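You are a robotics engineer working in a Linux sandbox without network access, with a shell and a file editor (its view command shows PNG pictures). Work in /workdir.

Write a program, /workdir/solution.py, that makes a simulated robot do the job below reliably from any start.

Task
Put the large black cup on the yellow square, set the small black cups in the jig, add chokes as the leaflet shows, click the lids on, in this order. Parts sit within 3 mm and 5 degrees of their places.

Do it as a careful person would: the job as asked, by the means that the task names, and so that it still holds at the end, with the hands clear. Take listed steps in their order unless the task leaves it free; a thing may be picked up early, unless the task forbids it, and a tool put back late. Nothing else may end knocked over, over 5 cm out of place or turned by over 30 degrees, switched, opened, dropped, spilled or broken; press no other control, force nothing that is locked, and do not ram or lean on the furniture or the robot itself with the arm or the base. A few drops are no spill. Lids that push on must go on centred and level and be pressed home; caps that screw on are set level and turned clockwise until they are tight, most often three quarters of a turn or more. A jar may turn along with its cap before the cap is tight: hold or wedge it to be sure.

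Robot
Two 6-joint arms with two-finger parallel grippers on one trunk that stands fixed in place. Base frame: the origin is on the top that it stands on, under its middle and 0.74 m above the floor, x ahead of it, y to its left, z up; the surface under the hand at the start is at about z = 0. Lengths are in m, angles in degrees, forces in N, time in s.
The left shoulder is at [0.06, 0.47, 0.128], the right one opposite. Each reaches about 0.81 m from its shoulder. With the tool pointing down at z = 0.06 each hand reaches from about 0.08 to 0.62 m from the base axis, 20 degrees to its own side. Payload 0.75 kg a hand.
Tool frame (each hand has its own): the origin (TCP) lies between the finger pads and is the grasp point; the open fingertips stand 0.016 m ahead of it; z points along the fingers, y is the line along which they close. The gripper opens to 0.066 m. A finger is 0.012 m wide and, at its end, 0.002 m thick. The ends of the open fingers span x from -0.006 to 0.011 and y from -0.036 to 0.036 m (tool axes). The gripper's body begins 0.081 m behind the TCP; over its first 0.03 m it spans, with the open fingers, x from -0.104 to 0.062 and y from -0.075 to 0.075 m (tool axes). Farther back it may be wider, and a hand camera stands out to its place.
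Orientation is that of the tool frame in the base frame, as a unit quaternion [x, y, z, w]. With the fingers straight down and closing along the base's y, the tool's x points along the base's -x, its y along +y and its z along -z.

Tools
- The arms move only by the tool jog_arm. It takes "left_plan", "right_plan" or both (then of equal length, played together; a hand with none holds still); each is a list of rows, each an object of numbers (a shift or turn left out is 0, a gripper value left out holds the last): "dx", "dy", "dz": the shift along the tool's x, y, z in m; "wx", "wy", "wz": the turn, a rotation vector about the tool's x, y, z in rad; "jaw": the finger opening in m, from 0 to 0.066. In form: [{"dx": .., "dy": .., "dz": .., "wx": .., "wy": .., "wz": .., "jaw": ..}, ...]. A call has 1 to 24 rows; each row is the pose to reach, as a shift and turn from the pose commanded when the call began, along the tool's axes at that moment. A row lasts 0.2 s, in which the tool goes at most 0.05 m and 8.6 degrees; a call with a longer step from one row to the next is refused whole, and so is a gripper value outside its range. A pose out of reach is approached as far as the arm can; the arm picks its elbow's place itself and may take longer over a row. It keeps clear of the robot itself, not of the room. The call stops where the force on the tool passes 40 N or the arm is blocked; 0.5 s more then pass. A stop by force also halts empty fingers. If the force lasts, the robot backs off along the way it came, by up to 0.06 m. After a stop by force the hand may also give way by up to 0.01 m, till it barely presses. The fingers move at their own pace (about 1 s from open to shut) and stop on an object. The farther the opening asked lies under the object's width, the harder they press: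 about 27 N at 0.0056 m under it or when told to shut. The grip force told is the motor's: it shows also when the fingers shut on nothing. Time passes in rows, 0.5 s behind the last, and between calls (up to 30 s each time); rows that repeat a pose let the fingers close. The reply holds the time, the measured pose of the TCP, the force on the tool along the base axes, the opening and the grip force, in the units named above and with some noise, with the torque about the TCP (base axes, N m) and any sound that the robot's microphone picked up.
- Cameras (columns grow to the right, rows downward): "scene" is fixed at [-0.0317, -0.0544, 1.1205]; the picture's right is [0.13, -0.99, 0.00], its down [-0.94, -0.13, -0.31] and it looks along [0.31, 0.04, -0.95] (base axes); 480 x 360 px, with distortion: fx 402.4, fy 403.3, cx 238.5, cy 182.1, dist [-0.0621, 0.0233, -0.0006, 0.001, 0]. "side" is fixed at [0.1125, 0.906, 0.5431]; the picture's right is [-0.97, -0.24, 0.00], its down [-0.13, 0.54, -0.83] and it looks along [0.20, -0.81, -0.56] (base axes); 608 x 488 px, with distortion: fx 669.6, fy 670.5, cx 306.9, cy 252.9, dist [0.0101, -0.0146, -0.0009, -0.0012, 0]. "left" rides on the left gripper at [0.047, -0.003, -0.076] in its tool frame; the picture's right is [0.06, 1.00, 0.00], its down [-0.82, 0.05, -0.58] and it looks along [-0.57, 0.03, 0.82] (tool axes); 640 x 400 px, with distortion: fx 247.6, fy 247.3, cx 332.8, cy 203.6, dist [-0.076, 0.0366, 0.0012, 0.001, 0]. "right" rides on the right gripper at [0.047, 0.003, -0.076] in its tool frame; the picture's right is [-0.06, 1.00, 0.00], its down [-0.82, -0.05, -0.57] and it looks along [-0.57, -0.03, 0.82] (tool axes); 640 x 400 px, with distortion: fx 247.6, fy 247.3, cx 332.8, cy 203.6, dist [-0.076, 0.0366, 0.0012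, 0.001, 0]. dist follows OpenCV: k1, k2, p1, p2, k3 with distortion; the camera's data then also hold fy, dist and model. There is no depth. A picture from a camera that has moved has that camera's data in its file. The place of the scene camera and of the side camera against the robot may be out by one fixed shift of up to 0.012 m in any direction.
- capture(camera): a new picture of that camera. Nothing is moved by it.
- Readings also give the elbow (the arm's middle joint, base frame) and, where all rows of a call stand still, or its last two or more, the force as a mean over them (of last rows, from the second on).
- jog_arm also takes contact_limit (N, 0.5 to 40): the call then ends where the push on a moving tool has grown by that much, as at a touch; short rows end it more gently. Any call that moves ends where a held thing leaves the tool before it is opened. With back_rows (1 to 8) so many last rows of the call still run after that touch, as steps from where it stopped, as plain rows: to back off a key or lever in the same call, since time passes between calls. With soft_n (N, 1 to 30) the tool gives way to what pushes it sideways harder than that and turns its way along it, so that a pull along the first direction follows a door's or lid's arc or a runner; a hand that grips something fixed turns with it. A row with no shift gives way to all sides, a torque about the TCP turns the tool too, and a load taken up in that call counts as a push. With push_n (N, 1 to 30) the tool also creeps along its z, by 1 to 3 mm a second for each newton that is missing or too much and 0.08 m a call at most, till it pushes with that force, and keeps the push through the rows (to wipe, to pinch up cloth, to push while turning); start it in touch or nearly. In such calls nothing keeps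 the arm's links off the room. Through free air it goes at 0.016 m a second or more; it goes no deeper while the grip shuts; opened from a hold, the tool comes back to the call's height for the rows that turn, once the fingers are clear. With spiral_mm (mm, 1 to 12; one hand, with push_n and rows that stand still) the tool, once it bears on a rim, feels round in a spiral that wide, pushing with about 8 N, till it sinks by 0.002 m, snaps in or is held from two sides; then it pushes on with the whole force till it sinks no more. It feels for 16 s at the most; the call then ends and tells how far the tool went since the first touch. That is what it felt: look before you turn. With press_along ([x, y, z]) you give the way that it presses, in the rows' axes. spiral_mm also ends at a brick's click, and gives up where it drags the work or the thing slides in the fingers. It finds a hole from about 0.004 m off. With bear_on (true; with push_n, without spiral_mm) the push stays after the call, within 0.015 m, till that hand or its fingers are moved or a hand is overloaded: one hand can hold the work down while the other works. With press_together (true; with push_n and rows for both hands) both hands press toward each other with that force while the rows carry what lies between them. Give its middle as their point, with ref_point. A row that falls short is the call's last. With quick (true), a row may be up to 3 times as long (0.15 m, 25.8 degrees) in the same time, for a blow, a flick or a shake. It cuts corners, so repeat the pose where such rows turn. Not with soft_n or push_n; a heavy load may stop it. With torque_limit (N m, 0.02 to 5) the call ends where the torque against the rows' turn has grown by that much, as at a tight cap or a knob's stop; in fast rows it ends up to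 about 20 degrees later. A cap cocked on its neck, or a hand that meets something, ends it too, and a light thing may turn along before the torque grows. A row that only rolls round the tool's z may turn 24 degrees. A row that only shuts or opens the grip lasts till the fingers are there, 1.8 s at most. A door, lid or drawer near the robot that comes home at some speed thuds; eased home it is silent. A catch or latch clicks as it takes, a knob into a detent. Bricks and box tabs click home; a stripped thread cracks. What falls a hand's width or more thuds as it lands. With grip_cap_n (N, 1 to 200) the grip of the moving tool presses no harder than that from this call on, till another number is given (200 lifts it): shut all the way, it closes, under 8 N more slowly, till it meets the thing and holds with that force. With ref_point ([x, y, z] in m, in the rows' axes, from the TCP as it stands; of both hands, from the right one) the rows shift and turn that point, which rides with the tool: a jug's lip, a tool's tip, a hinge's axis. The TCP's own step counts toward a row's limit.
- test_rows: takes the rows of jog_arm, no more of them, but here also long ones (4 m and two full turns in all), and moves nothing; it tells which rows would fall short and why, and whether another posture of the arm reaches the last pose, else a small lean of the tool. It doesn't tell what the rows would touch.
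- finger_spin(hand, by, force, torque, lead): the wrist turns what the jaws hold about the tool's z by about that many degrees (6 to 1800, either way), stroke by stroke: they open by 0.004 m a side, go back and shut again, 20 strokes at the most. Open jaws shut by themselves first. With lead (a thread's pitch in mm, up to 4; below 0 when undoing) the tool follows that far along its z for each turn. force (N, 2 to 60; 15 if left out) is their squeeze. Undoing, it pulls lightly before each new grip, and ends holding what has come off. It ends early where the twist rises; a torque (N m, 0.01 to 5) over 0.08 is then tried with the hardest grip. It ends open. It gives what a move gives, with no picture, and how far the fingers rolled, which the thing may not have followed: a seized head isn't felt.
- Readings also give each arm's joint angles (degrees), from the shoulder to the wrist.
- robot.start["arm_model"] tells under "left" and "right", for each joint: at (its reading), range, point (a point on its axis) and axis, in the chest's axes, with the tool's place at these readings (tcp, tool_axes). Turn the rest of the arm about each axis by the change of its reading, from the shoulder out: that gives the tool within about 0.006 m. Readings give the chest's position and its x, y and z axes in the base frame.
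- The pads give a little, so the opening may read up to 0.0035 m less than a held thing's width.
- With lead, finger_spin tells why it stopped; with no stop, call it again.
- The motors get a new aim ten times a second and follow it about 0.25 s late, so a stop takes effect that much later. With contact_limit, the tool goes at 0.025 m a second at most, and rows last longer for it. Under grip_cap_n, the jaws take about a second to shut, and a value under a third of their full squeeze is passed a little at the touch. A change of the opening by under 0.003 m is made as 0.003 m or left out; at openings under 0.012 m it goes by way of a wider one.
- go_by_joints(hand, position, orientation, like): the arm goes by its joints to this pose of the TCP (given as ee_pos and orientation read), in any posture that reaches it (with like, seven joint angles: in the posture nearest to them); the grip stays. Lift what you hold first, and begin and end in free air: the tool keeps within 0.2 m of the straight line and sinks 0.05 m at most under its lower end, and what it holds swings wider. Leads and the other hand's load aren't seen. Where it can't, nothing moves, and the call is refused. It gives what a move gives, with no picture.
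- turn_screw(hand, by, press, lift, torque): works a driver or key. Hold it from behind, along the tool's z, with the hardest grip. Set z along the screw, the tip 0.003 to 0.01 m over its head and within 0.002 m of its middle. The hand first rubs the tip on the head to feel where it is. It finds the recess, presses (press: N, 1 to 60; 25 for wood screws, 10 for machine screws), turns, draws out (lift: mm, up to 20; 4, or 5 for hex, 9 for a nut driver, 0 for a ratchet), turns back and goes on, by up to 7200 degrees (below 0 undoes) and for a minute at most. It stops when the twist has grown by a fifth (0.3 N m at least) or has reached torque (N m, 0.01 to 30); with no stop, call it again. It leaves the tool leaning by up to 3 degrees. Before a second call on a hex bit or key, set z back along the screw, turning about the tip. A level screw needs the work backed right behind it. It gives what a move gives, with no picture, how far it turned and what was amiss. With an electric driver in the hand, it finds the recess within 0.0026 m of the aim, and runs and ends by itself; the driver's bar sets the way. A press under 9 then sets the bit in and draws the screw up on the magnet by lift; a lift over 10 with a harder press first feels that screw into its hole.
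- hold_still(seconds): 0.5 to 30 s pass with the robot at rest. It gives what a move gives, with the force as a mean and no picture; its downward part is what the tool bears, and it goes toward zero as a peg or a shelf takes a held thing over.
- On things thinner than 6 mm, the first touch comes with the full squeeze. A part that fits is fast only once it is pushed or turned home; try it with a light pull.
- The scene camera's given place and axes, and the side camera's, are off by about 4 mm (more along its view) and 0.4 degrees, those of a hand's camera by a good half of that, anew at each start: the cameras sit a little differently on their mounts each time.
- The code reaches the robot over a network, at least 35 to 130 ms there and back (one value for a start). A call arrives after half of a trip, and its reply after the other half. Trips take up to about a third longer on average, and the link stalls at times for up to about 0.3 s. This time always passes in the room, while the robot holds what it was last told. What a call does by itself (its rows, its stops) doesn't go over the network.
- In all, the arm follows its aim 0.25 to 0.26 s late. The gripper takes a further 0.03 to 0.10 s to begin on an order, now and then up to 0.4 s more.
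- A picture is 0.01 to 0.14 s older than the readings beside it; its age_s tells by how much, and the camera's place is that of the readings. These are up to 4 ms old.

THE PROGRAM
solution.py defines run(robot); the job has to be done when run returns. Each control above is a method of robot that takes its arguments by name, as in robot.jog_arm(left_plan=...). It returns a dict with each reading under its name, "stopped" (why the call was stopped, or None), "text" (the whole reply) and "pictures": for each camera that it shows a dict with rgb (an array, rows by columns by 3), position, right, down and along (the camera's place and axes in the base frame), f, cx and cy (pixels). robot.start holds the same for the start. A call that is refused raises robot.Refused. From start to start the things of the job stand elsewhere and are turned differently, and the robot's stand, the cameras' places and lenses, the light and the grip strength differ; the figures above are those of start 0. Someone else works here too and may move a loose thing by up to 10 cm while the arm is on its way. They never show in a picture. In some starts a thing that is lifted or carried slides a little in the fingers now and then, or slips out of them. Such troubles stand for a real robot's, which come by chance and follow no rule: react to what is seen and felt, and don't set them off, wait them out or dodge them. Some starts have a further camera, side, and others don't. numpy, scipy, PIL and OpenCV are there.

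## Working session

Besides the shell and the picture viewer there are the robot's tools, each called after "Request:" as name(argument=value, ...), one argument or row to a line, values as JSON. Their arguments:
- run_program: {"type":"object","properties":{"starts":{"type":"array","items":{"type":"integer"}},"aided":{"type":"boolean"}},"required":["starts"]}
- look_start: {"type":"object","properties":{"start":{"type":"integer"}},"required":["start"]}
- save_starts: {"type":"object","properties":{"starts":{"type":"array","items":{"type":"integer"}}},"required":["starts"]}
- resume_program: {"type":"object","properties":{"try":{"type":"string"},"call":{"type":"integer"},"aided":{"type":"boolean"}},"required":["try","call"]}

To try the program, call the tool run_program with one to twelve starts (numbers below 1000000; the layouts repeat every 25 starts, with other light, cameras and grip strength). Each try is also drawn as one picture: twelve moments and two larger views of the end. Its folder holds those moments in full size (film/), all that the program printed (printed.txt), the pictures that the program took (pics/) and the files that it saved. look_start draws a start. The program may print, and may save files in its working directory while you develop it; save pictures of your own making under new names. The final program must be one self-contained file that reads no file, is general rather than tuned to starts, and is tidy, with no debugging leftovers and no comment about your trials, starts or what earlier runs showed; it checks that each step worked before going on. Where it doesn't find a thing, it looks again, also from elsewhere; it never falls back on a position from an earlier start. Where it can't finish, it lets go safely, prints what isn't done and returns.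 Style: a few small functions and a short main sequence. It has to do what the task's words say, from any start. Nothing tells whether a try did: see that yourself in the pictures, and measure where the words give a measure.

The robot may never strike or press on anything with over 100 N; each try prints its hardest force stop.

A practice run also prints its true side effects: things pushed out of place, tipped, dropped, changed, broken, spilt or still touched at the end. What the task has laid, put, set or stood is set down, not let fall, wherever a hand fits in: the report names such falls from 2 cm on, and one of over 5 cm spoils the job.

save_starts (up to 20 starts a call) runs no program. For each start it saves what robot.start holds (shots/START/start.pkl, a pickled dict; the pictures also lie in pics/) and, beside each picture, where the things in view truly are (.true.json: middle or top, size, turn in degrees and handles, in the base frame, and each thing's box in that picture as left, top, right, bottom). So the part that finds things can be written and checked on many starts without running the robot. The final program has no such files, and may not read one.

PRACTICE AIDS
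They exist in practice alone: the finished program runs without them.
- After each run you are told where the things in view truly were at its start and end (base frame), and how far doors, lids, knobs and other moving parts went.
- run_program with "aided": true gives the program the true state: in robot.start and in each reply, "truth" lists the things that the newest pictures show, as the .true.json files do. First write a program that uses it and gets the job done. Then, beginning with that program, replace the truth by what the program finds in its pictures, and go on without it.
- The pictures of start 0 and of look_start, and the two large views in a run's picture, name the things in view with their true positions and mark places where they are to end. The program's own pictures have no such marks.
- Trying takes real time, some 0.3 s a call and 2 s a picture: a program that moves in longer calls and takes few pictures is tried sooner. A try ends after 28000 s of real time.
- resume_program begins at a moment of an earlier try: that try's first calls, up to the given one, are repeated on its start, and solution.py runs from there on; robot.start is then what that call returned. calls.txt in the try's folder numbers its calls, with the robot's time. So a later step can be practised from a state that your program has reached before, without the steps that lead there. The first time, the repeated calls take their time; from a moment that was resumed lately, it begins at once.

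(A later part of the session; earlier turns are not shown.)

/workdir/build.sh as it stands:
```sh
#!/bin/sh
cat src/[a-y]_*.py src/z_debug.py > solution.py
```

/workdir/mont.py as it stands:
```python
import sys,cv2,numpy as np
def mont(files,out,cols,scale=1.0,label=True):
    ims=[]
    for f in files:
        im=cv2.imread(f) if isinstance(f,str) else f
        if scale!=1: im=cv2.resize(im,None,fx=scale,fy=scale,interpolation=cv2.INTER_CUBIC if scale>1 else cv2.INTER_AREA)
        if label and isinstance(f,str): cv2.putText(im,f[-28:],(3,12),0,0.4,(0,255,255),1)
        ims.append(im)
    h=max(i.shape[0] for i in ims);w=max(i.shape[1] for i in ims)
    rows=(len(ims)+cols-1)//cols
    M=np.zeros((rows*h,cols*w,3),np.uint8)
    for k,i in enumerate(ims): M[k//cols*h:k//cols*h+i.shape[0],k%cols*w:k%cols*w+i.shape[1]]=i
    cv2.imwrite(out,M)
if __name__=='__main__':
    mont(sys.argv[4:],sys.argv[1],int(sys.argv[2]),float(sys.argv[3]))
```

```bash
cd /workdir; cat src/f_cell.py src/g_steps.py src/z_debug.py
```

```text
# ---------------------------------------------------------------- the work cell

# Views for an arm to calibrate on: turn toward the middle, tilt, camera height, roll.
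JIG_VIEWS = ((20, 10, 0.2, 0), (-10, 25, 0.24, 0), (-20, 5, 0.27, 10), (50, 35, 0.18, 0), (60, 15, 0.18, -10),
             (110, 25, 0.2, 0), (70, 10, 0.3, 0))
# Places for an arm to search from: turn toward the middle, distance from the shoulder.
LOOKOUTS = ((65, 0.42), (0, 0.3), (35, 0.42), (95, 0.36), (70, 0.24), (35, 0.24), (-20, 0.24))


def inward(arm):
    return -1 if arm.side == "left" else 1


def lookout(arm, angle, radius):
    x, y, _ = SHOULDER[arm.side]
    return shift(x, y) @ turn("z", inward(arm) * angle * RAD) @ shift(radius, 0, 0.25) @ facing(0, 12 * RAD)


def eye_on(arm, place, height, tool):
    """The tool pose, turned like tool, whose camera looks at a place from this height, clear of the fingers."""
    ray = tool[:3, :3] @ (-0.27, 0, 0.96)
    return frame(tool[:3, :3], place[:3, 3] + ray * height / ray[2] - tool[:3, :3] @ arm.mount[:3, 3])


class Cell:
    """The arms, and what is known of the things on the table."""

    def __init__(self, robot):
        self.robot = robot
        self.arms = [Arm(robot, side) for side in SHOULDER]
        self.scene_pose = camera_pose(robot.start["pictures"]["scene"])
        self.jig = self.square = self.leaflet = None
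        self.loose = []                                 # parts on the table
        self.stacks = {colour: [] for colour in HUES}   # parts in each nest
        self.ghosts = []                                # parts that a close look did not confirm

    def obstacles(self, *but):
        """Cylinders round everything but the parts and nests named."""
        found = ROBOT_FEET + [(*part.pose[:2, 3], part.shape.radius, part.pose[2, 3] + part.shape.height)
                              for part in self.loose if part not in but]
        if self.leaflet is not None:
            face = apply(self.leaflet @ shift(0.022), leaflet_face(np.linspace(-0.92, 0.92, 14), np.linspace(0, 0.9, 7)))
            found += [(x, y, 0.025, z + 0.03) for x, y, z in face]
        for colour, stack in self.stacks.items():
            if self.jig and colour not in but:
                top = max([PLATE_TOP + NEST_HEIGHT] + [part.pose[2, 3] + part.shape.height for part in stack])
                found.append((*self.jig.nest(colour)[:2, 3], CUP.radius if stack else NEST_RADIUS, top))
        return np.array(found)

    def travel(self, arm, goal, jaw=None):
        """Bring a hand to a pose by a clear way, with the other arm parked."""
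        for other in self.arms:
            if other is not arm and apart(other.pose, lookout(other, 0, 0.24)) > 0.1:
                self.park(other)
        self.swing(arm, goal, jaw)

    def swing(self, arm, goal, jaw=None):
        cargo = np.zeros((0, 4))
        if arm.held:
            shape = arm.held.shape
            rims = apply(arm.grip, np.vstack([circle(shape.radius, z, 12) for z in (0, shape.face)]))
            cargo = np.c_[rims, np.zeros(len(rims))]
        arm.run(plan_path(arm.side, arm.q, goal, max(arm.width, jaw or 0), self.obstacles(), cargo), jaw=jaw)

    def park(self, arm):
        self.swing(arm, lookout(arm, 0, 0.24))

    def look_at(self, arm, place, height):
        """A view of a place from a hand's camera, as steep as the arm allows."""
        obstacles, options = self.obstacles(), []
        for aside, tilt in product(np.arange(-60, 61, 20), np.arange(0, 61, 10)):
            tool = eye_on(arm, place, height, facing(bearing(arm.side, place) + aside * RAD, tilt * RAD))
            q = joints(arm.side, tool)
            options.append((strain(q) + crowding(clearance(arm.side, q, 0.066, obstacles) - 0.015) + (tilt / 25)**2, tool))
        self.travel(arm, min(options, key=lambda option: option[0])[1], 0.066)
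        return arm.look()

    def scene(self):
        reply = self.robot.capture(camera="scene")
        view = View(reply["pictures"]["scene"], self.scene_pose, [box for arm in self.arms for box in arm.outlines()])
        record("scene", self.arms[0], view, hidden=[box for arm in self.arms for box in arm.outlines()], truth=reply.get("truth"))  #D
        return view

    def sweep(self):
        """Ever more views of the table: from the scene camera, then from place to place with each hand."""
        yield self.scene()
        for (angle, radius), arm in product(LOOKOUTS, self.arms):
            self.travel(arm, lookout(arm, angle, radius), 0.066)
            yield self.scene()
            yield arm.look()

    def find_fixtures(self):
        """Find the jig and the leaflet roughly."""
        for view in self.sweep():
            self.jig = self.jig or Jig.find(view)
            score, pose = spot_leaflet(view)
            note("leaflet", score, mm(pose[:3, 3]), deg(untwist(pose)[5]))  #D
            if self.leaflet is None and score > 0.55:
                self.leaflet = pose
            if self.jig and self.leaflet is not None:
                return
        raise Trouble("the jig or the leaflet is not to be seen")

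    def calibrate(self):
        """Show each hand's camera the jig from several sides, then fit the arms and the scene camera to it."""
        sightings = []
        for arm, (yaw, tilt, height, roll) in product(self.arms, JIG_VIEWS):
            tool = facing(inward(arm) * yaw * RAD, tilt * RAD) @ turn("x", -inward(arm) * roll * RAD)
            tool = eye_on(arm, self.jig.pose, height, tool)
            q = joints(arm.side, tool)
            if strain(q) < np.inf and clearance(arm.side, q, 0.066, self.obstacles()) > 0.04:
                self.travel(arm, tool, 0.066)
                view = arm.look()
                self.jig.slide(view, 60)
                edges = self.jig.fit(view, [0.02] * 3 + [0.1] * 3, (10, 6, 4, 3, 2))[1]
                note(arm.side, yaw, len(edges[0]))  #D
                if len(edges[0]) > 100:
                    sightings.append((arm, arm.reading, view, edges))
        miss = calibrate(self.arms, self.jig, sightings)
        note("calibrated", miss, mm(self.jig.pose[:3, 3]), [(deg(a.offset), mm(a.mount[:3, 3])) for a in self.arms])  #D
        if miss > 0.6 or any(sum(seen[0] is arm for seen in sightings) < 3 for arm in self.arms):
            raise Trouble("the arms could not be calibrated on the jig")
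        self.park(self.arms[1])
        view = self.scene()
        self.jig.slide(view, 12)
        self.scene_pose = view.pose
        score, pose = spot_leaflet(view)
        if score > 0.55:
            self.leaflet = pose

    def free(self, places, gap):
        """Which places are so far from all obstacles and from the jig's plate."""
        obstacles = self.obstacles()
        beside = np.linalg.norm(places[:, None, :2] - obstacles[:, :2], axis=2) - obstacles[:, 2]
        return (beside.min(1) > gap) & (abs(apply(inv(self.jig.pose), places)[:, :2]).max(1) > PLATE_HALF + gap)

    def missing(self, shape, colour=""):
        """How many parts of this kind are not accounted for."""
        known = self.loose + sum(self.stacks.values(), [])
        return (4 if shape in (CUP, LID) else 1) - sum((part.shape, part.colour) == (shape, colour) for part in known)

    def notice(self, view):
        """Add the parts that the view shows and that are missing."""
        eye = view.pose[:3, 3]
        places = TABLE[(np.linalg.norm(TABLE - eye, axis=1) < 1.9 * eye[2]) & np.isfinite(sample(view.grey, view.pixels(TABLE)))]
        leaflet = cv2.convexHull(view.pixels(apply(self.leaflet, leaflet_face((-1, 0, 1), (0, 0.5, 1)))).astype(np.float32))
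        for shape in (LARGE_CUP, CUP, CHOKE, LID):
            for score, spot in shape.spots(view, places, 0.5):
                face = apply(spot, shape.top())
                colour = view.colour_name(face) if shape is CHOKE else ""
                on_leaflet = cv2.pointPolygonTest(leaflet, view.pixels(face.mean(0)).tolist(), False) > 0
                ghost = sum(part.shape is shape and apart(part.pose, spot) < 0.02 for part in self.ghosts) > 1
                if self.missing(shape, colour) > 0 and self.free(spot[None, :3, 3], 0.45 * shape.radius)[0] and not (ghost or on_leaflet):
                    pose, share = shape.fit(view, spot, ON_TABLE)
                    note("noticed" if share > 0.5 else "rejected", colour, shape.name, round(score, 2), round(share, 2), mm(pose[:2, 3]))  #D
                    if share > 0.5:
                        self.loose.append(Part(shape, frame(at=(*pose[:2, 3], 0)), colour))
        if self.square is None:
            score, pose = spot_square(view)
            note("square", round(score, 2), mm(pose[:2, 3]))  #D
            self.square = pose if score > 0.6 else None

    def take_stock(self):
        """Search until every part and the square are accounted for, or all lookouts are tried."""
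        kinds = [(LARGE_CUP, ""), (CUP, ""), (LID, "")] + [(CHOKE, colour) for colour in HUES]
        views = self.sweep()
        while self.square is None or any(self.missing(*kind) > 0 for kind in kinds):
            view = next(views, None)
            if view is None:
                self.ghosts = []
                return
            self.notice(view)


# ---------------------------------------------------------------- handling

LARGE_CUP_WEIGHT, DROOP = 1.3, 1.8 * RAD        # held by its rim, it hangs this far off level
# Heights of a part's foot over the jig's plate: where it enters, where the fingers bring it, how much higher will do, where it ends.
SEATS = {CUP: (0.0113, 0.0, 0.003, 0.0), CHOKE: (0.036, 0.021, 0.006, 0.004), LID: (0.036, 0.031, 0.002, 0.03)}


def upright(pose):
    return frame(at=pose[:3, 3]) @ turn("z", np.arctan2(pose[1, 0], pose[0, 0]))


def locate(cell, part, view, within):
    """Measure where a loose part stands. If it has gone, forget it, note what the view shows instead and raise Trouble."""
    shape, steps = part.shape, np.arange(-within, within + 1e-6, 0.002)
    guesses = [pose for _, pose in shape.spots(view, part.pose[:3, 3] + grid(steps, steps), 0.3, 0.4)[:1]] or [part.pose]
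    pose, share = shape.fit(view, guesses[0], ON_TABLE)
    log_fit("locate", part, pose, share)  #D
    if share < 0.4 or (part.colour and part.colour != view.colour_name(apply(pose, shape.top()))):
        cell.loose.remove(part)
        cell.ghosts.append(part)
        cell.notice(view)
        raise Trouble(f"the {part} is not where it was")
    part.pose = frame(at=pose[:3, 3])


def check_grip(arm, view):
    """Make sure that the part is in the fingers, and measure it anew if it has slid in them."""
    shape, doubt = arm.held.shape, in_hand(arm.grip)
    if not arm.holds():
        raise Trouble(f"the {arm.held} is not in the fingers")
    kept = shape.fit(view, arm.pose @ arm.grip, 0.03 * doubt)[1]
    pose, share = shape.fit(view, arm.pose @ arm.grip, doubt)
    log_fit("grip", arm.held, pose if share > max(kept + 0.2, 0.55) else arm.pose @ arm.grip, share, f"kept {kept:.2f}", "SLID" * (share > max(kept + 0.2, 0.55)), mm(untwist(inv(arm.pose @ arm.grip) @ pose)[:3]), deg(untwist(inv(arm.pose @ arm.grip) @ pose)[3:5]))  #D
    if share > max(kept + 0.2, 0.55):
        arm.grip = inv(arm.pose) @ pose


def pick(cell, part, move):
    """Come down on a part in stages, looking each time, and grip it."""
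    arm, shape = move.arm, part.shape
    hold, over = inv(part.pose) @ move.take, shape.height - shape.tips
    cell.travel(arm, shift(z=over + 0.06) @ move.take, shape.wide)
    for stage, (rise, within) in enumerate(((over + 0.014, 0.03), (0, 0.006), (0, 0.004))):
        if stage < 2 or shape is not LARGE_CUP:
            locate(cell, part, arm.look(), within)
        if rise or np.linalg.norm((part.pose @ hold - arm.pose)[:3, 3]) > 0.0015:
            arm.glide(shift(z=rise) @ part.pose @ hold)
    log_err("pre", arm, part.pose @ hold)  #D
    if np.linalg.norm((part.pose @ hold - arm.pose)[:3, 3]) > 0.005:
        raise Trouble(f"the fingers do not get to the {part}")
    cell.loose.remove(part)
    arm.held, arm.grip = part, inv(arm.pose) @ part.pose
    arm.set_jaw(0.0)
    if not arm.holds():
        raise Trouble(f"the fingers missed the {part}")
    if shape is LARGE_CUP:
        x, y, z = inv(arm.grip)[:3, 3]
        arm.grip = arm.grip @ shift(x, y, z) @ twist((0, 0, 0, *np.array([y, -x, 0]) / shape.aside * DROOP)) @ shift(-x, -y, -z)
        arm.load = arm.grip[:3, 3], LARGE_CUP_WEIGHT
    else:
        view = arm.look()
        pose, share = shape.fit(view, arm.pose @ arm.grip, GRIPPED)
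        log_fit("first", part, pose, share, mm(untwist(inv(arm.pose @ arm.grip) @ pose)[:3]), "in tool", mm((inv(arm.pose) @ pose)[:3, 3]))  #D
        if share > 0.4:
            arm.grip = inv(arm.pose) @ pose
    arm.glide(shift(z=0.02) @ arm.pose)


def bring(cell, arm, goal, entry, refit):
    """Carry the held part to just over its goal, which refit(view) measures anew; gives that goal."""
    cell.travel(arm, shift(z=entry + 0.03) @ goal @ inv(arm.grip))
    for _ in range(3):
        view, grip = arm.look(), arm.grip
        check_grip(arm, view)
        goal = refit(view)
        note("  line up", mm((arm.pose @ arm.grip - goal)[:3, 3]))  #D
        if arm.grip is grip and (arm.pose @ grip)[2, 3] < goal[2, 3] + entry + 0.018:
            break
        hover = arm.reach(joints(arm.side, goal @ inv(arm.grip)), arm.grip[:3, 3], goal[:3, 3] + (0, 0, entry + 0.01))
        arm.run([arm.q, hover], 0.01)
    return goal


def let_go(arm):
    """Open the fingers and rise clear of the part."""
    part = arm.held
    part.pose = upright(arm.pose @ arm.grip)
    arm.held, arm.load = None, (np.zeros(3), 0.0)
    arm.ease()
    arm.set_jaw(min(part.shape.span + 0.014, 0.066))
    arm.glide(shift(z=part.shape.height - part.shape.tips + 0.025) @ arm.pose, 0.01)


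def set_down(cell, arm, goal):
    """Stand the held part on the table."""
    part = arm.held
    bring(cell, arm, goal, 0.002, lambda view: goal)
    arm.lower(goal[:3, 3], 0.002, 0.02)
    let_go(arm)
    part.pose = frame(at=(*part.pose[:2, 3], 0))
    cell.loose.append(part)


def local_nest(cell, view, colour):
    """A nest's pose as this view shows it."""
    pose, edges = cell.jig.fit(view, (0.003, 0.003, 0.002, 0.005, 0.005, 0.008), (8, 5, 3, 2))
    note("  jig", len(edges[0]), mm((cell.jig.nest(colour, pose) - cell.jig.nest(colour))[:3, 3]))  #D
    return cell.jig.nest(colour, pose if len(edges[0]) > 25 else None)


def click(arm):
    """Press the held lid ever harder until it snaps home."""
    q, arm.heard = arm.q, ""
    for force in range(6, 34, 3):
        arm.press(q, force)
        note("  press", force, mm((arm.pose - forward(arm.side, q))[:3, 3]), arm.reply.get(arm.side + "_mean force"), arm.heard)  #D
        if "snap" in arm.heard:
            return True
    return False


def insert(cell, arm, colour, tool):
    """Put the held part into a nest; the tool pose tells which way round."""
    part = arm.held
    entry, rest, slack, end = SEATS[part.shape]
    seat = inv(cell.jig.nest(colour)) @ upright(tool @ arm.grip)
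    seat[:3, 3] = 0, 0, rest
    for _ in range(2):
        goal = bring(cell, arm, cell.jig.nest(colour) @ seat, entry - rest, lambda view: local_nest(cell, view, colour) @ seat)
        arm.heard = ""
        arm.lower(goal[:3, 3], entry - rest, 0.005)
        check_grip(arm, arm.look())
        off = untwist(inv(goal) @ arm.pose @ arm.grip)
        note("  down", mm(off[:3]), deg(off[3:5]))  #D
        if off[2] < slack and (part.shape is not LID or "snap" in arm.heard or click(arm)):
            break
        arm.glide(shift(z=entry - off[2] - rest + 0.015) @ arm.pose)
    else:
        raise Trouble(f"the {part} does not go into the {colour} nest")
    let_go(arm)
    view = arm.look()
    nest = local_nest(cell, view, colour) @ shift(z=end)
    pose, share = part.shape.fit(view, nest, IN_NEST)
    log_fit("seated", part, pose, share, mm(untwist(inv(nest) @ pose)[:3]), deg(untwist(inv(nest) @ pose)[3:5]))  #D
    part.pose = cell.jig.nest(colour) @ shift(z=end)
    cell.stacks[colour].append(part)


def free_spots(cell, near):
    """Clear places on the table that both arms reach well, the best first."""
    places = TABLE[::3][cell.free(TABLE[::3], 0.065)]
    reach = np.max([np.linalg.norm(places[:, :2] - shoulder[:2], axis=1) for shoulder in SHOULDER.values()], 0)
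    order = np.argsort(reach + 0.2 * np.linalg.norm(places - near[:3, 3], axis=1))
    return [frame(at=place) for place in places[order[:400:20]]]


def relay(cell, part, goal, obstacles):
    """The first leg of a move by way of a clear place, for a part that no one arm brings to its goal with ease."""
    for spot in free_spots(cell, part.pose):
        first = plan_move(cell.arms, part.shape, part.pose, spot, obstacles)
        if first.cost < HARD and plan_move(cell.arms, part.shape, spot, goal, obstacles).cost < HARD:
            return first
    return None


def recover(cell):
    """After trouble: open and lift empty hands, and put back what a hand still holds."""
    for arm in cell.arms:
        if arm.held and not arm.holds():
            arm.held, arm.load = None, (np.zeros(3), 0.0)
            arm.set_jaw(0.066)
        if arm.held:
            for spot in free_spots(cell, arm.pose):
                cost, tool = best_turn(arm.side, spot, inv(arm.grip), arm.held.shape, cell.obstacles())
                if cost < HARD:
                    set_down(cell, arm, upright(tool @ arm.grip))
                    break
        elif arm.pose[2, 3] < 0.2:
            arm.glide(shift(z=0.05) @ arm.pose)


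# ---------------------------------------------------------------- the job

HARD = 9        # the cost above which a move is better made in two


def measure_large_cup(cell, arm, cup):
    """The way from the large cup to the middle of the square; both from one picture, once they are close."""
    view = cell.look_at(arm, cell.square, 0.36)
    square, edges = fit_square(view, cell.square, (0.01, 0.01, 0.002, 0.003, 0.003, 0.1), (12, 8, 5, 3, 2))
    LOG[-1]["square"] = square  #D
    note("  square", len(edges[0]), mm(square[:3, 3]))  #D
    if len(edges[0]) < 30:
        cell.square = None
        raise Trouble("the yellow square is not where it seemed")
    cell.square = frame(at=(*square[:2, 3], 0)) @ turn("z", untwist(square)[5])
    if apart(cup.pose, square) > 0.04:
        view = cell.look_at(arm, cup.pose @ shift(z=LARGE_CUP.height), 0.22)
    locate(cell, cup, view, 0.04)
    return (square - cup.pose)[:2, 3]


def place_large_cup(cell):
    """One go at the large cup; true once it stands in the middle of the square."""
    cup = next((part for part in cell.loose if part.shape is LARGE_CUP), None)
    if cup is None or cell.square is None:
        raise Trouble("the large cup or its square is not to be seen")
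    arm = min(cell.arms, key=lambda arm: np.linalg.norm(SHOULDER[arm.side] - cell.square[:3, 3]))
    way = measure_large_cup(cell, arm, cup)
    note("large cup off", mm(way))  #D
    if np.linalg.norm(way) < 0.002:
        return True
    move = plan_move([arm], LARGE_CUP, cup.pose, cell.square, cell.obstacles(cup))
    if move.arm is None:
        raise Trouble("the large cup is out of reach")
    log_move(cup, move)  #D
    pick(cell, cup, move)
    set_down(cell, arm, shift(*way) @ cup.pose @ frame((move.leave @ inv(move.take))[:3, :3]))
    return False


def fill_nest(cell, shape, colour):
    """One go at the next part for a nest; true once it is in."""
    parts = [part for part in cell.loose if part.shape is shape and part.colour in ("", colour)]
    if not parts:
        raise Trouble(f"no {shape.name} for the {colour} nest is to be seen")
    goal = cell.jig.nest(colour) @ shift(z=SEATS[shape][1])
    move, part = min(((plan_move(cell.arms, shape, part.pose, goal, cell.obstacles(part, colour)), part) for part in parts),
                     key=lambda option: option[0].cost)
    first = relay(cell, part, goal, cell.obstacles(part, colour)) if move.cost > HARD else None
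    if first:
        log_move(part, first)  #D
        spot = first.leave @ inv(first.take) @ part.pose
        pick(cell, part, first)
        set_down(cell, first.arm, spot)
        return False
    if move.arm is None:
        raise Trouble(f"the {part} is out of reach")
    log_move(part, move, colour)  #D
    pick(cell, part, move)
    insert(cell, move.arm, colour, move.leave)
    return True


def persist(cell, step, *details):
    """Repeat a step, looking round again after trouble, until it tells that it is done."""
    trouble = Trouble("it does not come to rest in its place")
    for _ in range(8):
        try:
            cell.take_stock()
            if step(cell, *details):
                return
        except Trouble as why:
            trouble = why
            note("TROUBLE", why)  #D
            recover(cell)
    raise trouble


def hardest_first(cell, shape):
    """The nests, those farthest from the parts of this shape first."""
    places = [part.pose[:3, 3] for part in cell.loose if part.shape is shape] or [np.zeros(3)]
    return sorted(cell.jig.nests, key=lambda colour: -apart(cell.jig.nest(colour), frame(at=np.mean(places, 0))))


def run(robot):
    cell = Cell(robot)
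    try:
        for arm in cell.arms:
            arm.fix_aim()
            cell.park(arm)
        cell.find_fixtures()
        cell.calibrate()
        persist(cell, place_large_cup)
        for shape in (CUP, CHOKE, LID):
            for colour in hardest_first(cell, shape):
                persist(cell, fill_nest, shape, colour)
        for arm in cell.arms:
            cell.park(arm)
    except Trouble as why:
        print("Not done:", why)
    finally:  #D
        finish(cell)  #D


import pickle as _pk, time as _time
np.set_printoptions(precision=4, suppress=True, linewidth=170)
LOG = []
def note(*a):
    with open('notes.txt', 'a') as f: print(f"[{len(LOG)-1}]", *a, file=f)
def record(kind, arm, view=None, **kw):
    e = dict(kind=kind, side=arm.side, reading=arm.reading.copy(), aim=None if arm.aim is None else arm.aim.copy(), offset=arm.offset.copy(), mount=arm.mount.copy(), way=arm.way.copy(), width=arm.width,
             grip=None if arm.held is None else arm.grip.copy(), reply={k: v for k, v in arm.reply.items() if k not in ('pictures', 'arm_model', 'truth', 'text')}, **kw)
    if view is not None:
        e['pic'] = {k: v for k, v in view.picture.items() if k != 'rgb'}; e['pose'] = view.pose.copy(); e['png'] = cv2.imencode('.png', view.picture['rgb'])[1].tobytes()
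    LOG.append(e)
    if kind == 'jog' and arm.reply.get('heard'): note('heard', arm.reply['heard'])
def mm(v): return np.round(np.asarray(v) * 1000, 1)
def deg(v): return np.round(np.degrees(v), 1)
NAMES = {'large cup': 'large black cup', 'small cup': 'small black cup', 'lid': 'cream lid'}
def log_fit(what, part, pose, share, *more):
    e = LOG[-1]; e.setdefault('fits', []).append((what, part.shape.name, part.colour, pose.copy(), share))
    name = NAMES.get(part.shape.name, f'{part.colour} choke'); c = apply(pose, (0, 0, part.shape.height / 2))
    ts = [t for t in e.get('truth') or [] if t['name'] == name]; tr = ''
    if ts:
        t = min(ts, key=lambda t: np.linalg.norm(c - t['centre'])); tr = f"| vs truth {mm(c - t['centre'])} tilt {t.get('tilt')}"
    note(' ', what, part, mm(pose[:3, 3]), f'{share:.2f}', *more, tr)
def log_err(what, arm, goal): note(' ', what, mm(untwist(inv(goal) @ arm.pose)[:3]))
def log_move(part, move, *more):
    note('MOVE', part, *more, move.arm.side, f'cost {move.cost:.1f} tilt {np.degrees(np.arccos(-move.take[2, 2])):.0f}', deg(joints(move.arm.side, move.take)).round(), deg(joints(move.arm.side, move.leave)).round())
def finish(cell):
    _pk.dump(LOG, open('log.pkl', 'wb'))
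    note('cpu', round(_time.process_time()), 'clock', cell.arms[0].reply['clock'])
```

```bash
cd /workdir; ./build.sh; python -c "import solution"
```

```text
(no output)
```

Request:
run_program(
  starts=[3,4,9],
  aided=true,
)

```text
start 3: the program ran to its end; ended at 371 s after 248 calls; force stops 0; side effects: none; picture: runs/016_start3/film.png
truly, at the start (base frame, m): large black cup middle [0.636, -0.009, 0.063], turned 175.0 degrees; yellow square top [0.396, -0.23, 0.0], turned -90.0 degrees; small black cup middle [0.444, 0.241, 0.018], turned 34.0 degrees; red choke middle [0.287, 0.417, 0.011], turned -163.0 degrees; small black cup middle [0.225, 0.273, 0.018], turned -61.0 degrees; blue choke middle [0.443, 0.376, 0.011], turned 173.0 degrees; small black cup middle [0.341, 0.28, 0.018], turned -100.0 degrees; yellow choke middle [0.156, 0.614, 0.011], turned -121.0 degrees; small black cup middle [0.059, 0.199, 0.018], turned -136.0 degrees; green choke middle [0.406, 0.561, 0.011], turned 109.0 degrees; cream lid middle [0.508, -0.145, 0.012], turned -144.0 degrees; cream lid middle [0.403, -0.084, 0.012], turned -136.0 degrees; cream lid middle [0.28, -0.152, 0.012], turned 125.0 degrees; cream lid middle [0.148, -0.196, 0.012], turned 130.0 degrees; leaflet middle [0.61, 0.365, 0.133], turned -89.0 degrees; masking tape middle [0.606, -0.32, 0.013], turned -90.0 degrees
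truly, at the end (base frame, m): large black cup middle [0.398, -0.232, 0.063], turned 84.0 degrees; yellow square top [0.396, -0.23, 0.0], turned -90.0 degrees; small black cup middle [0.444, 0.241, 0.018], turned 34.0 degrees; red choke middle [0.287, 0.417, 0.011], turned -163.0 degrees; small black cup middle [0.225, 0.273, 0.018], turned -61.0 degrees; blue choke middle [0.443, 0.376, 0.011], turned 173.0 degrees; small black cup middle [0.341, 0.28, 0.018], turned -100.0 degrees; yellow choke middle [0.156, 0.614, 0.011], turned -121.0 degrees; small black cup middle [0.059, 0.199, 0.018], turned -136.0 degrees; green choke middle [0.406, 0.561, 0.011], turned 109.0 degrees; cream lid middle [0.508, -0.145, 0.012], turned -144.0 degrees; cream lid middle [0.403, -0.084, 0.012], turned -136.0 degrees; cream lid middle [0.28, -0.152, 0.012], turned 125.0 degrees; cream lid middle [0.148, -0.196, 0.012], turned 130.0 degrees; masking tape middle [0.606, -0.32, 0.013], turned -90.0 degrees; leaflet middle [0.61, 0.365, 0.133], turned -89.0 degrees
Not done: it does not come to rest in its place

start 4: the program ran to its end; ended at 629 s after 458 calls; force stops 0; side effects: none; picture: runs/016_start4/film.png
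truly, at the start (base frame, m): large black cup middle [0.508, -0.082, 0.063], turned 27.0 degrees; yellow square top [0.396, -0.33, 0.0], turned -90.0 degrees; small black cup middle [0.285, 0.205, 0.018], turned -164.0 degrees; red choke middle [0.151, 0.251, 0.011], turned 84.0 degrees; small black cup middle [0.131, -0.044, 0.018], turned -64.0 degrees; blue choke middle [0.399, 0.388, 0.011], turned -3.0 degrees; small black cup middle [0.243, 0.287, 0.018], turned -105.0 degrees; yellow choke middle [0.457, 0.302, 0.011], turned -92.0 degrees; small black cup middle [0.255, 0.458, 0.018], turned -160.0 degrees; green choke middle [0.333, 0.528, 0.011], turned 124.0 degrees; cream lid middle [0.178, -0.381, 0.012], turned 13.0 degrees; cream lid middle [0.214, -0.211, 0.012], turned 134.0 degrees; cream lid middle [0.306, -0.19, 0.012], turned 63.0 degrees; cream lid middle [0.291, -0.295, 0.012], turned 0.0 degrees; leaflet middle [0.605, 0.243, 0.133], turned -86.0 degrees
truly, at the end (base frame, m): large black cup middle [0.397, -0.328, 0.063], turned -37.0 degrees; yellow square top [0.396, -0.33, 0.0], turned -90.0 degrees; small black cup middle [0.341, 0.045, 0.026], turned -170.0 degrees; red choke middle [0.34, 0.045, 0.023], turned 95.0 degrees; small black cup middle [0.341, -0.044, 0.026], turned -103.0 degrees; blue choke middle [0.34, -0.044, 0.023], turned -49.0 degrees; small black cup middle [0.251, -0.046, 0.026], turned -129.0 degrees; yellow choke middle [0.251, 0.046, 0.023], turned -149.0 degrees; small black cup middle [0.251, 0.045, 0.026], turned 138.0 degrees; green choke middle [0.252, -0.046, 0.023], turned 41.0 degrees; cream lid middle [0.341, -0.044, 0.05], turned 107.0 degrees; cream lid middle [0.341, 0.045, 0.05], turned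 137.0 degrees; cream lid middle [0.251, 0.045, 0.05], turned 54.0 degrees; cream lid middle [0.251, -0.046, 0.05], turned 29.0 degrees; masking tape middle [0.606, -0.42, 0.013], turned -90.0 degrees; leaflet middle [0.605, 0.243, 0.133], turned -86.0 degrees

start 9: the program ran to its end; ended at 656 s after 490 calls; force stops 0; side effects: none; picture: runs/016_start9/film.png
truly, at the start (base frame, m): large black cup middle [0.488, -0.08, 0.063], turned -178.0 degrees; yellow square top [0.396, -0.33, 0.0], turned -90.0 degrees; small black cup middle [0.15, 0.359, 0.018], turned 134.0 degrees; red choke middle [0.059, 0.139, 0.011], turned -33.0 degrees; small black cup middle [0.316, 0.162, 0.018], turned -1.0 degrees; blue choke middle [0.428, 0.181, 0.011], turned -47.0 degrees; small black cup middle [0.269, 0.423, 0.018], turned 121.0 degrees; yellow choke middle [0.242, 0.332, 0.011], turned -8.0 degrees; small black cup middle [0.403, 0.311, 0.018], turned 143.0 degrees; green choke middle [0.29, 0.235, 0.011], turned 163.0 degrees; cream lid middle [0.16, -0.162, 0.012], turned 143.0 degrees; cream lid middle [0.28, -0.171, 0.012], turned 17.0 degrees; cream lid middle [0.247, -0.358, 0.012], turned 169.0 degrees; cream lid middle [0.437, -0.205, 0.012], turned 33.0 degrees; masking tape middle [0.606, -0.42, 0.013], turned -90.0 degrees; leaflet middle [0.588, 0.222, 0.133], turned -92.0 degrees
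truly, at the end (base frame, m): large black cup middle [0.395, -0.331, 0.063], turned 104.0 degrees; yellow square top [0.396, -0.33, 0.0], turned -90.0 degrees; small black cup middle [0.251, 0.045, 0.026], turned 116.0 degrees; red choke middle [0.341, 0.046, 0.023], turned -1.0 degrees; small black cup middle [0.341, 0.045, 0.026], turned -8.0 degrees; blue choke middle [0.342, -0.045, 0.023], turned -78.0 degrees; small black cup middle [0.341, -0.045, 0.026], turned 73.0 degrees; yellow choke middle [0.251, 0.044, 0.023], turned -35.0 degrees; small black cup middle [0.251, -0.046, 0.026], turned 99.0 degrees; green choke middle [0.251, -0.046, 0.023], turned 134.0 degrees; cream lid middle [0.251, 0.045, 0.05], turned 143.0 degrees; cream lid middle [0.341, 0.045, 0.05], turned 26.0 degrees; cream lid middle [0.251, -0.046, 0.05], turned 171.0 degrees; cream lid middle [0.341, -0.045, 0.05], turned -20.0 degrees; masking tape middle [0.606, -0.42, 0.013], turned -90.0 degrees; leaflet middle [0.588, 0.222, 0.133], turned -92.0 degrees
```

```bash
cd /workdir; grep -E "TROUBLE|SLID|SHORT|large cup|calibrated|square|pre " runs/016_start3/notes.txt | sed -E 's/ +/ /g' | cut -c1-230 | head -80
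```

```text
[29] calibrated 0.17567990879199688 [299. 101.3 8.3] [(array([-0.5, -0.1, 0. , 1.6, -0.5, 0.6]), array([ 49.2, -1.8, -80.4])), (array([-1. , -0.5, 0.1, 3.2, -0.8, 1.7]), array([ 46.4, 2.4, -76.2]))]
[33] noticed large cup 0.89 0.92 [638.1 -7.1]
[33] square 1.0 [ 395. -230.]
[38] square 112 [ 397.7 -229.8 3.7]
[40] locate large cup [640.5 -6.5 0.3] 0.79 | vs truth [ 4.6 2.5 -0.2] tilt 0
[40] large cup off [-242.9 -223.3]
[40] MOVE large cup right cost 12.1 tilt 55 [ 41. 64. 30. 20. 33. -24.] [ 54. 46. 64. -51. 92. 117.]
[42] locate large cup [639. -6.4 3.2] 0.59 | vs truth [2.8 2.7 2.7] tilt 0
[44] locate large cup [638.5 -7.1 3.6] 0.72 | vs truth [2.5 2. 3.1] tilt 0
[46] pre [ 0.9 -0.3 0.4]
[51] grip large cup [ 397. -230.6 36.3] 0.29 kept 0.08 [ 0.8 1.1 -1.6] [ 0.6 -0.4] | vs truth [ 2.9 8.3 -2.2] tilt 6
[53] grip large cup [ 396.3 -230.4 17.5] 0.17 kept 0.21 [ 0.8 0.8 -1.2] [-0.2 0.1] | vs truth [ 2.4 8. -2. ] tilt 5
[68] square 70 [ 397.8 -229.6 2.8]
[68] locate large cup [ 395.2 -243.8 2.5] 0.52 | vs truth [1.1 1.1 2. ] tilt 0
[68] large cup off [ 2.6 14.1]
[68] MOVE large cup right cost 0.0 tilt 0 [25. 21. 86. -0. 73. 6.] [27. 23. 84. -0. 73. 6.]
[70] locate large cup [ 395.6 -243.7 1.9] 0.81 | vs truth [1.6 1.3 1.4] tilt 0
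[72] locate large cup [ 395.7 -243.7 1.5] 0.93 | vs truth [1.7 1.3 1. ] tilt 0
[73] pre [0.1 0.2 0.9]
[77] grip large cup [ 396.1 -227.3 34.6] 0.25 kept 0.00 [-3.2 -1.1 0.2] [-0.2 0.5] | vs truth [3.5 2.2 1.1] tilt 1
[79] grip large cup [ 398.7 -227.3 14.9] 0.25 kept 0.00 [-3.3 -1.1 0.5] [-0.2 0.5] | vs truth [3.8 1.8 1.3] tilt 1
[92] square 69 [ 397.2 -229.9 2.7]
[92] locate large cup [ 394.9 -230.1 2.3] 0.50 | vs truth [-0.1 0.9 1.8] tilt 0
[92] large cup off [2.3 0.1]
[92] MOVE large cup right cost 0.0 tilt 0 [44. 23. 84. 0. 73. -6.] [44. 23. 84. 0. 73. -6.]
[94] locate large cup [ 395.9 -229.9 2. ] 0.77 | vs truth [0.9 1.2 1.5] tilt 0
[96] locate large cup [ 396.1 -229.1 2.1] 0.59 | vs truth [0.9 2. 1.6] tilt 0
[97] pre [ 0.3 -1.4 0. ]
[101] grip large cup [ 401. -232.4 34.3] 0.42 kept 0.17 [ 1.1 1.3 -0.1] [ 1.1 -0.9] | vs truth [2.7 2.2 0.8] tilt 0
[103] grip large cup [ 400. -230.3 14.3] 0.46 kept 0.17 [ 1.5 1.8 -0.1] [ 1.3 -1.1] | vs truth [3.1 2.2 0.8] tilt 1
[119] square 69 [ 397.6 -230.1 2.7]
[119] locate large cup [ 396.5 -228. 2.2] 0.52 | vs truth [0.5 0.9 1.7] tilt 0
[119] large cup off [ 1.1 -2. ]
[119] MOVE large cup right cost 0.0 tilt 0 [44. 23. 84. 0. 73. -6.] [44. 23. 84. 0. 73. -6.]
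[121] locate large cup [ 397. -227.4 2.2] 0.71 | vs truth [0.9 1.6 1.7] tilt 0
[123] locate large cup [ 397.3 -227.2 1.9] 0.69 | vs truth [1. 2. 1.4] tilt 0
[124] pre [-0.4 -0.3 -0.5]
[128] grip large cup [ 397.8 -230.5 31.7] 0.50 kept 0.00 [ 3. 3.5 -2.8] [ 1.8 -1.6] | vs truth [2.7 0.7 2.2] tilt 1
[130] grip large cup [ 398.9 -229.1 14.4] 0.54 kept 0.04 [ 1.4 1.6 -2.9] [ 0.9 -0.9] | vs truth [2.9 0.1 2.9] tilt 1
[145] square 70 [ 397.3 -229.5 3. ]
[145] locate large cup [ 395.4 -225.9 2.2] 0.54 | vs truth [0.4 1. 1.7] tilt 0
[145] large cup off [ 1.9 -3.5]
[145] MOVE large cup right cost 0.0 tilt 0 [45. 23. 84. 0. 73. -6.] [44. 23. 84. 0. 73. -6.]
[147] locate large cup [ 396.1 -225.8 1.9] 0.71 | vs truth [1. 1.3 1.4] tilt 0
[149] locate large cup [ 396.3 -225.5 1.7] 0.70 | vs truth [1. 1.6 1.2] tilt 0
[150] pre [-0.4 0.5 -0.3]
[154] grip large cup [ 397.4 -232.5 30.8] 0.46 kept 0.21 [ 4.4 5.2 -2.2] [ 2.8 -2.3] | vs truth [ 2.6 -0.9 2.3] tilt 1
[156] grip large cup [ 400.4 -229.3 14.6] 0.33 kept 0.12 [ 2. 2.3 -2.5] [ 1.1 -1. ] | vs truth [ 2.1 -1.2 2.1] tilt 1
[168] square 70 [ 397.7 -229.6 2.7]
[168] locate large cup [ 396.9 -226.2 2.1] 0.51 | vs truth [0.9 0.7 1.6] tilt 0
[168] large cup off [ 0.8 -3.4]
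[168] MOVE large cup right cost 0.0 tilt 0 [27. 23. 83. -0. 73. 6.] [27. 23. 84. -0. 73. 6.]
[170] locate large cup [ 397.6 -226.3 1.9] 0.85 | vs truth [1.6 0.7 1.4] tilt 0
[172] locate large cup [ 397.9 -225.8 1.6] 0.90 | vs truth [1.9 1.2 1.1] tilt 0
[173] pre [ 0.2 -0.3 -0.3]
[177] grip large cup [ 398.1 -226.6 34.4] 0.25 kept 0.00 [-1.2 -0.4 0.3] [ 0.3 -0.8] | vs truth [ 3.9 1.8 -0.1] tilt 1
[179] grip large cup [ 398.7 -227.3 15.1] 0.21 kept 0.04 [-3.5 -1.3 -0.7] [-0.2 0.5] | vs truth [3.6 1.8 0.6] tilt 2
[195] square 69 [ 397.7 -229.9 2.9]
[195] locate large cup [ 395.4 -231.5 2.1] 0.52 | vs truth [0.3 0.4 1.6] tilt 0
[195] large cup off [2.3 1.6]
[195] MOVE large cup right cost 0.0 tilt 0 [27. 22. 84. -0. 73. 6.] [27. 23. 84. -0. 73. 6.]
[197] locate large cup [ 395.9 -231.3 1.8] 0.82 | vs truth [0.9 0.7 1.3] tilt 0
[199] locate large cup [ 395.9 -231.2 1.5] 0.91 | vs truth [0.9 0.8 1. ] tilt 0
[200] pre [ 0.4 1. -0.2]
[204] grip large cup [ 396.6 -228.1 34. ] 0.21 kept 0.04 [-1.7 -0.6 1. ] [ 0.1 -0.2] | vs truth [3.9 1.6 0.5] tilt 0
[206] grip large cup [ 398.8 -229.1 14. ] 0.25 kept 0.04 [-1.8 -0.6 1.1] [ 0. -0.1] | vs truth [3.9 1.3 1.5] tilt 1
[221] square 69 [ 397.8 -229.5 2.8]
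[221] locate large cup [ 394.7 -230.9 2.4] 0.55 | vs truth [0.7 1. 1.9] tilt 0
[221] large cup off [3.1 1.4]
[221] MOVE large cup right cost 0.0 tilt 0 [27. 22. 84. -0. 73. 6.] [27. 23. 84. -0. 73. 6.]
[223] locate large cup [ 395.4 -230.9 2.2] 0.82 | vs truth [1.4 1.1 1.7] tilt 0
[225] locate large cup [ 395.6 -230.8 1.3] 0.93 | vs truth [1.5 1.2 0.8] tilt 0
[226] pre [ 0. -0.7 -0.5]
[230] grip large cup [ 398.2 -226.6 35.6] 0.25 kept 0.12 [-1.9 -0.7 -1.7] [-0.3 0.9] | vs truth [0.2 2.8 1.1] tilt 0
[232] grip large cup [ 399.2 -229.3 13.7] 0.25 kept 0.12 [-3.3 -1.3 -1.8] [-0.5 1.4] | vs truth [0.2 2.2 1.1] tilt 1
```

```bash
cd /workdir; for s in 4 9; do grep -E "TROUBLE|SLID|SHORT|  down|large cup off|calibrated|snap" runs/016_start$s/notes.txt | sed -E 's/ +/ /g' | cut -c1-200; echo; done
```

```text
[36] calibrated 0.14504856133884353 [296.3 0.7 8.5] [(array([ 0.3, -0. , 0. , -0.6, 0.3, -0.7]), array([ 46.1, -3.6, -76.5])), (array([ 0.4, -0. , 0.3, -0.3, -1.4, -0.8]), array([ 46.1, 4.3, -70.2]))]
[44] large cup off [-109.8 -248.1]
[69] large cup off [-0.6 -1.8]
[94] down [-0.1 1.1 -0.7] [ 0.2 -0.1]
[124] down [ 0.5 -0.7 -0.3] [-0. -0.3]
[153] down [ 0.2 -0.7 -0.6] [ 0.1 -0.2]
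[184] down [ 0.9 -0.1 -0.3] [-0.1 0.1]
[215] down [1.9 0.4 1.9] [ 0.1 -0.5]
[248] down [ 1. -0.3 -0.4] [-0.3 -0.2]
[278] down [ 0.4 0.1 -1.2] [ 0.2 -0.2]
[311] down [-0.2 0.1 -1.1] [0.2 0.3]
[342] down [0.4 1. 0.4] [ 0.2 -0. ]
[347] heard snap
[347] press 18 [-0.8 -2.1 -1.2] None snap
[376] down [-0.4 0.4 -0.1] [0. 0.1]
[382] heard snap
[382] press 21 [-0. -1.1 -1.5] None snap
[410] down [ 0.8 -0.5 0.4] [-0.1 -0.1]
[415] heard snap
[415] press 18 [-0.1 -0.6 -1.9] None snap
[442] down [0.3 0.7 0.1] [-0.1 -0. ]
[448] heard snap
[448] press 21 [-0.5 -2. -1.2] None snap

[36] calibrated 0.19297545934172866 [301.5 -3.4 8.6] [(array([ 0.2, 0.1, -0.1, -2. , -1.9, 0.3]), array([ 46.3, -3. , -74.6])), (array([ 0.1, 0. , -0.2, -1.9, 0.1, 1.5]), array([ 46.3, 0.8, -72.8]))]
[43] large cup off [ -94.5 -248.6]
[72] large cup off [ 2.5 -0. ]
[96] large cup off [1.5 1. ]
[125] down [ 1.2 -0.5 -0.9] [-0.1 0.1]
[158] down [ 0.7 -0.3 0.3] [-0. -0.2]
[189] down [ 0.5 -1. -0.2] [-0.1 0.2]
[220] down [ 0.5 -0.2 -0.5] [ 0.2 -0.2]
[252] down [ 1. -0.7 -0.9] [-0. -0.3]
[285] down [ 0.7 -0.9 -0.6] [-0.3 0.2]
[314] grip red choke [348.3 37.6 25.9] 0.82 kept 0.53 SLID [-0.1 -3.6 -2.8] [-5.7 -0.1] | vs truth [ 6.7 -6.5 -4.2] tilt 0
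[314] down [-0.4 -3.9 -3.4] [-5.6 -0.2]
[346] down [-1.2 0.3 -0.5] [-0.1 0.5]
[378] down [0.5 0.5 0.1] [-0.2 -0.2]
[383] heard snap
[383] press 18 [-0.6 -1.5 -1.3] None snap
[411] down [0.3 0.7 0.2] [0.1 0.2]
[417] heard snap
[417] press 21 [-0.3 -1.5 -2.2] None snap
[442] down [-0.3 1. -0.8] [-0.1 -0.1]
[447] heard snap
[447] press 18 [-0.3 -0.5 -1.2] None snap
[474] down [0.5 0.7 0.4] [ 0.2 -0. ]
[480] heard snap
[480] press 21 [-0.9 -1.6 -1.7] None snap
```

```bash
cd /workdir; cat dev.py; python dev.py runs/016_start3 3 0.8 68 70 72 77 79 92 96 101 103
```

```text
"""offline helpers"""
import sys,pickle,cv2,glob,numpy as np
import solution as S
from mont import mont
np.set_printoptions(precision=4, suppress=True, linewidth=170)
def rundir(run): return sorted(glob.glob(f'runs/{run}*'))[-1] if not str(run).startswith('runs') else run
def load(run): return pickle.load(open(rundir(run)+'/log.pkl','rb'))
def tool(e): return S.forward(e['side'],e['reading']+e['offset'])
def view(e,mask=True):
    w=e.get('width',e['reply'][e['side']+'_width'])
    f=[S.apply(tool(e),(S.FINGER+(0,w/2,0))*(1,s,1)) for s in(1,-1)] if e['kind']=='look' and mask else e.get('hidden',[]) if mask else []
    return S.View(dict(e['pic'],rgb=cv2.imdecode(np.frombuffer(e['png'],np.uint8),1)),e['pose'].copy(),f)
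def tagged(L,t): return [e for e in L if e.get('tag')==t]
def draw(v,groups,centre=None,half=80,scale=5,gain=1.0,text=None):
    im=np.clip(v.picture['rgb'][...,::-1].astype(float)*gain,0,255).astype(np.uint8)
    if centre is None: x0=y0=0;out=cv2.resize(im,None,fx=scale,fy=scale,interpolation=cv2.INTER_CUBIC if scale>=1 else cv2.INTER_AREA)
    else:
        x0,y0=int(centre[0]-half),int(centre[1]-half)
        out=cv2.warpAffine(im,np.array([[scale,0,-x0*scale+(scale-1)/2],[0,scale,-y0*scale+(scale-1)/2]],float),(int(2*half*scale),)*2,flags=cv2.INTER_CUBIC)
    for px,col in groups:
        for p in np.reshape(px,(-1,2)):
            if np.isfinite(p).all() and abs(p).max()<5000: cv2.circle(out,(int(round((p[0]-x0+.5)*scale-.5)),int(round((p[1]-y0+.5)*scale-.5))),1,col,-1)
    if text: cv2.putText(out,text,(3,14),0,0.5,(0,255,255),1)
    return out
SH={s.name:s for s in (S.LARGE_CUP,S.CUP,S.CHOKE,S.LID)}
def overlay(v,e): return [(v.pixels(S.apply(f[3],S.circle(r[0],r[1],40))),(0,255,255)) for f in e.get('fits',[]) for r in SH[f[1]].rings]
if __name__=='__main__':
    L=load(sys.argv[1]);cols=int(sys.argv[2]);sc=float(sys.argv[3]);ims=[]
    idx=[i for a in sys.argv[4:] for i in (range(int(a.split('-')[0]),int(a.split('-')[1])+1) if '-' in a else [int(a)])]
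    for i in idx:
        if i<len(L) and 'png' in L[i]:
            v=view(L[i]);ims.append(draw(v,overlay(v,L[i]),scale=sc,text=f"{i} {L[i]['kind']} {L[i]['side']}"))
    mont(ims,'v/a.png',cols)
```

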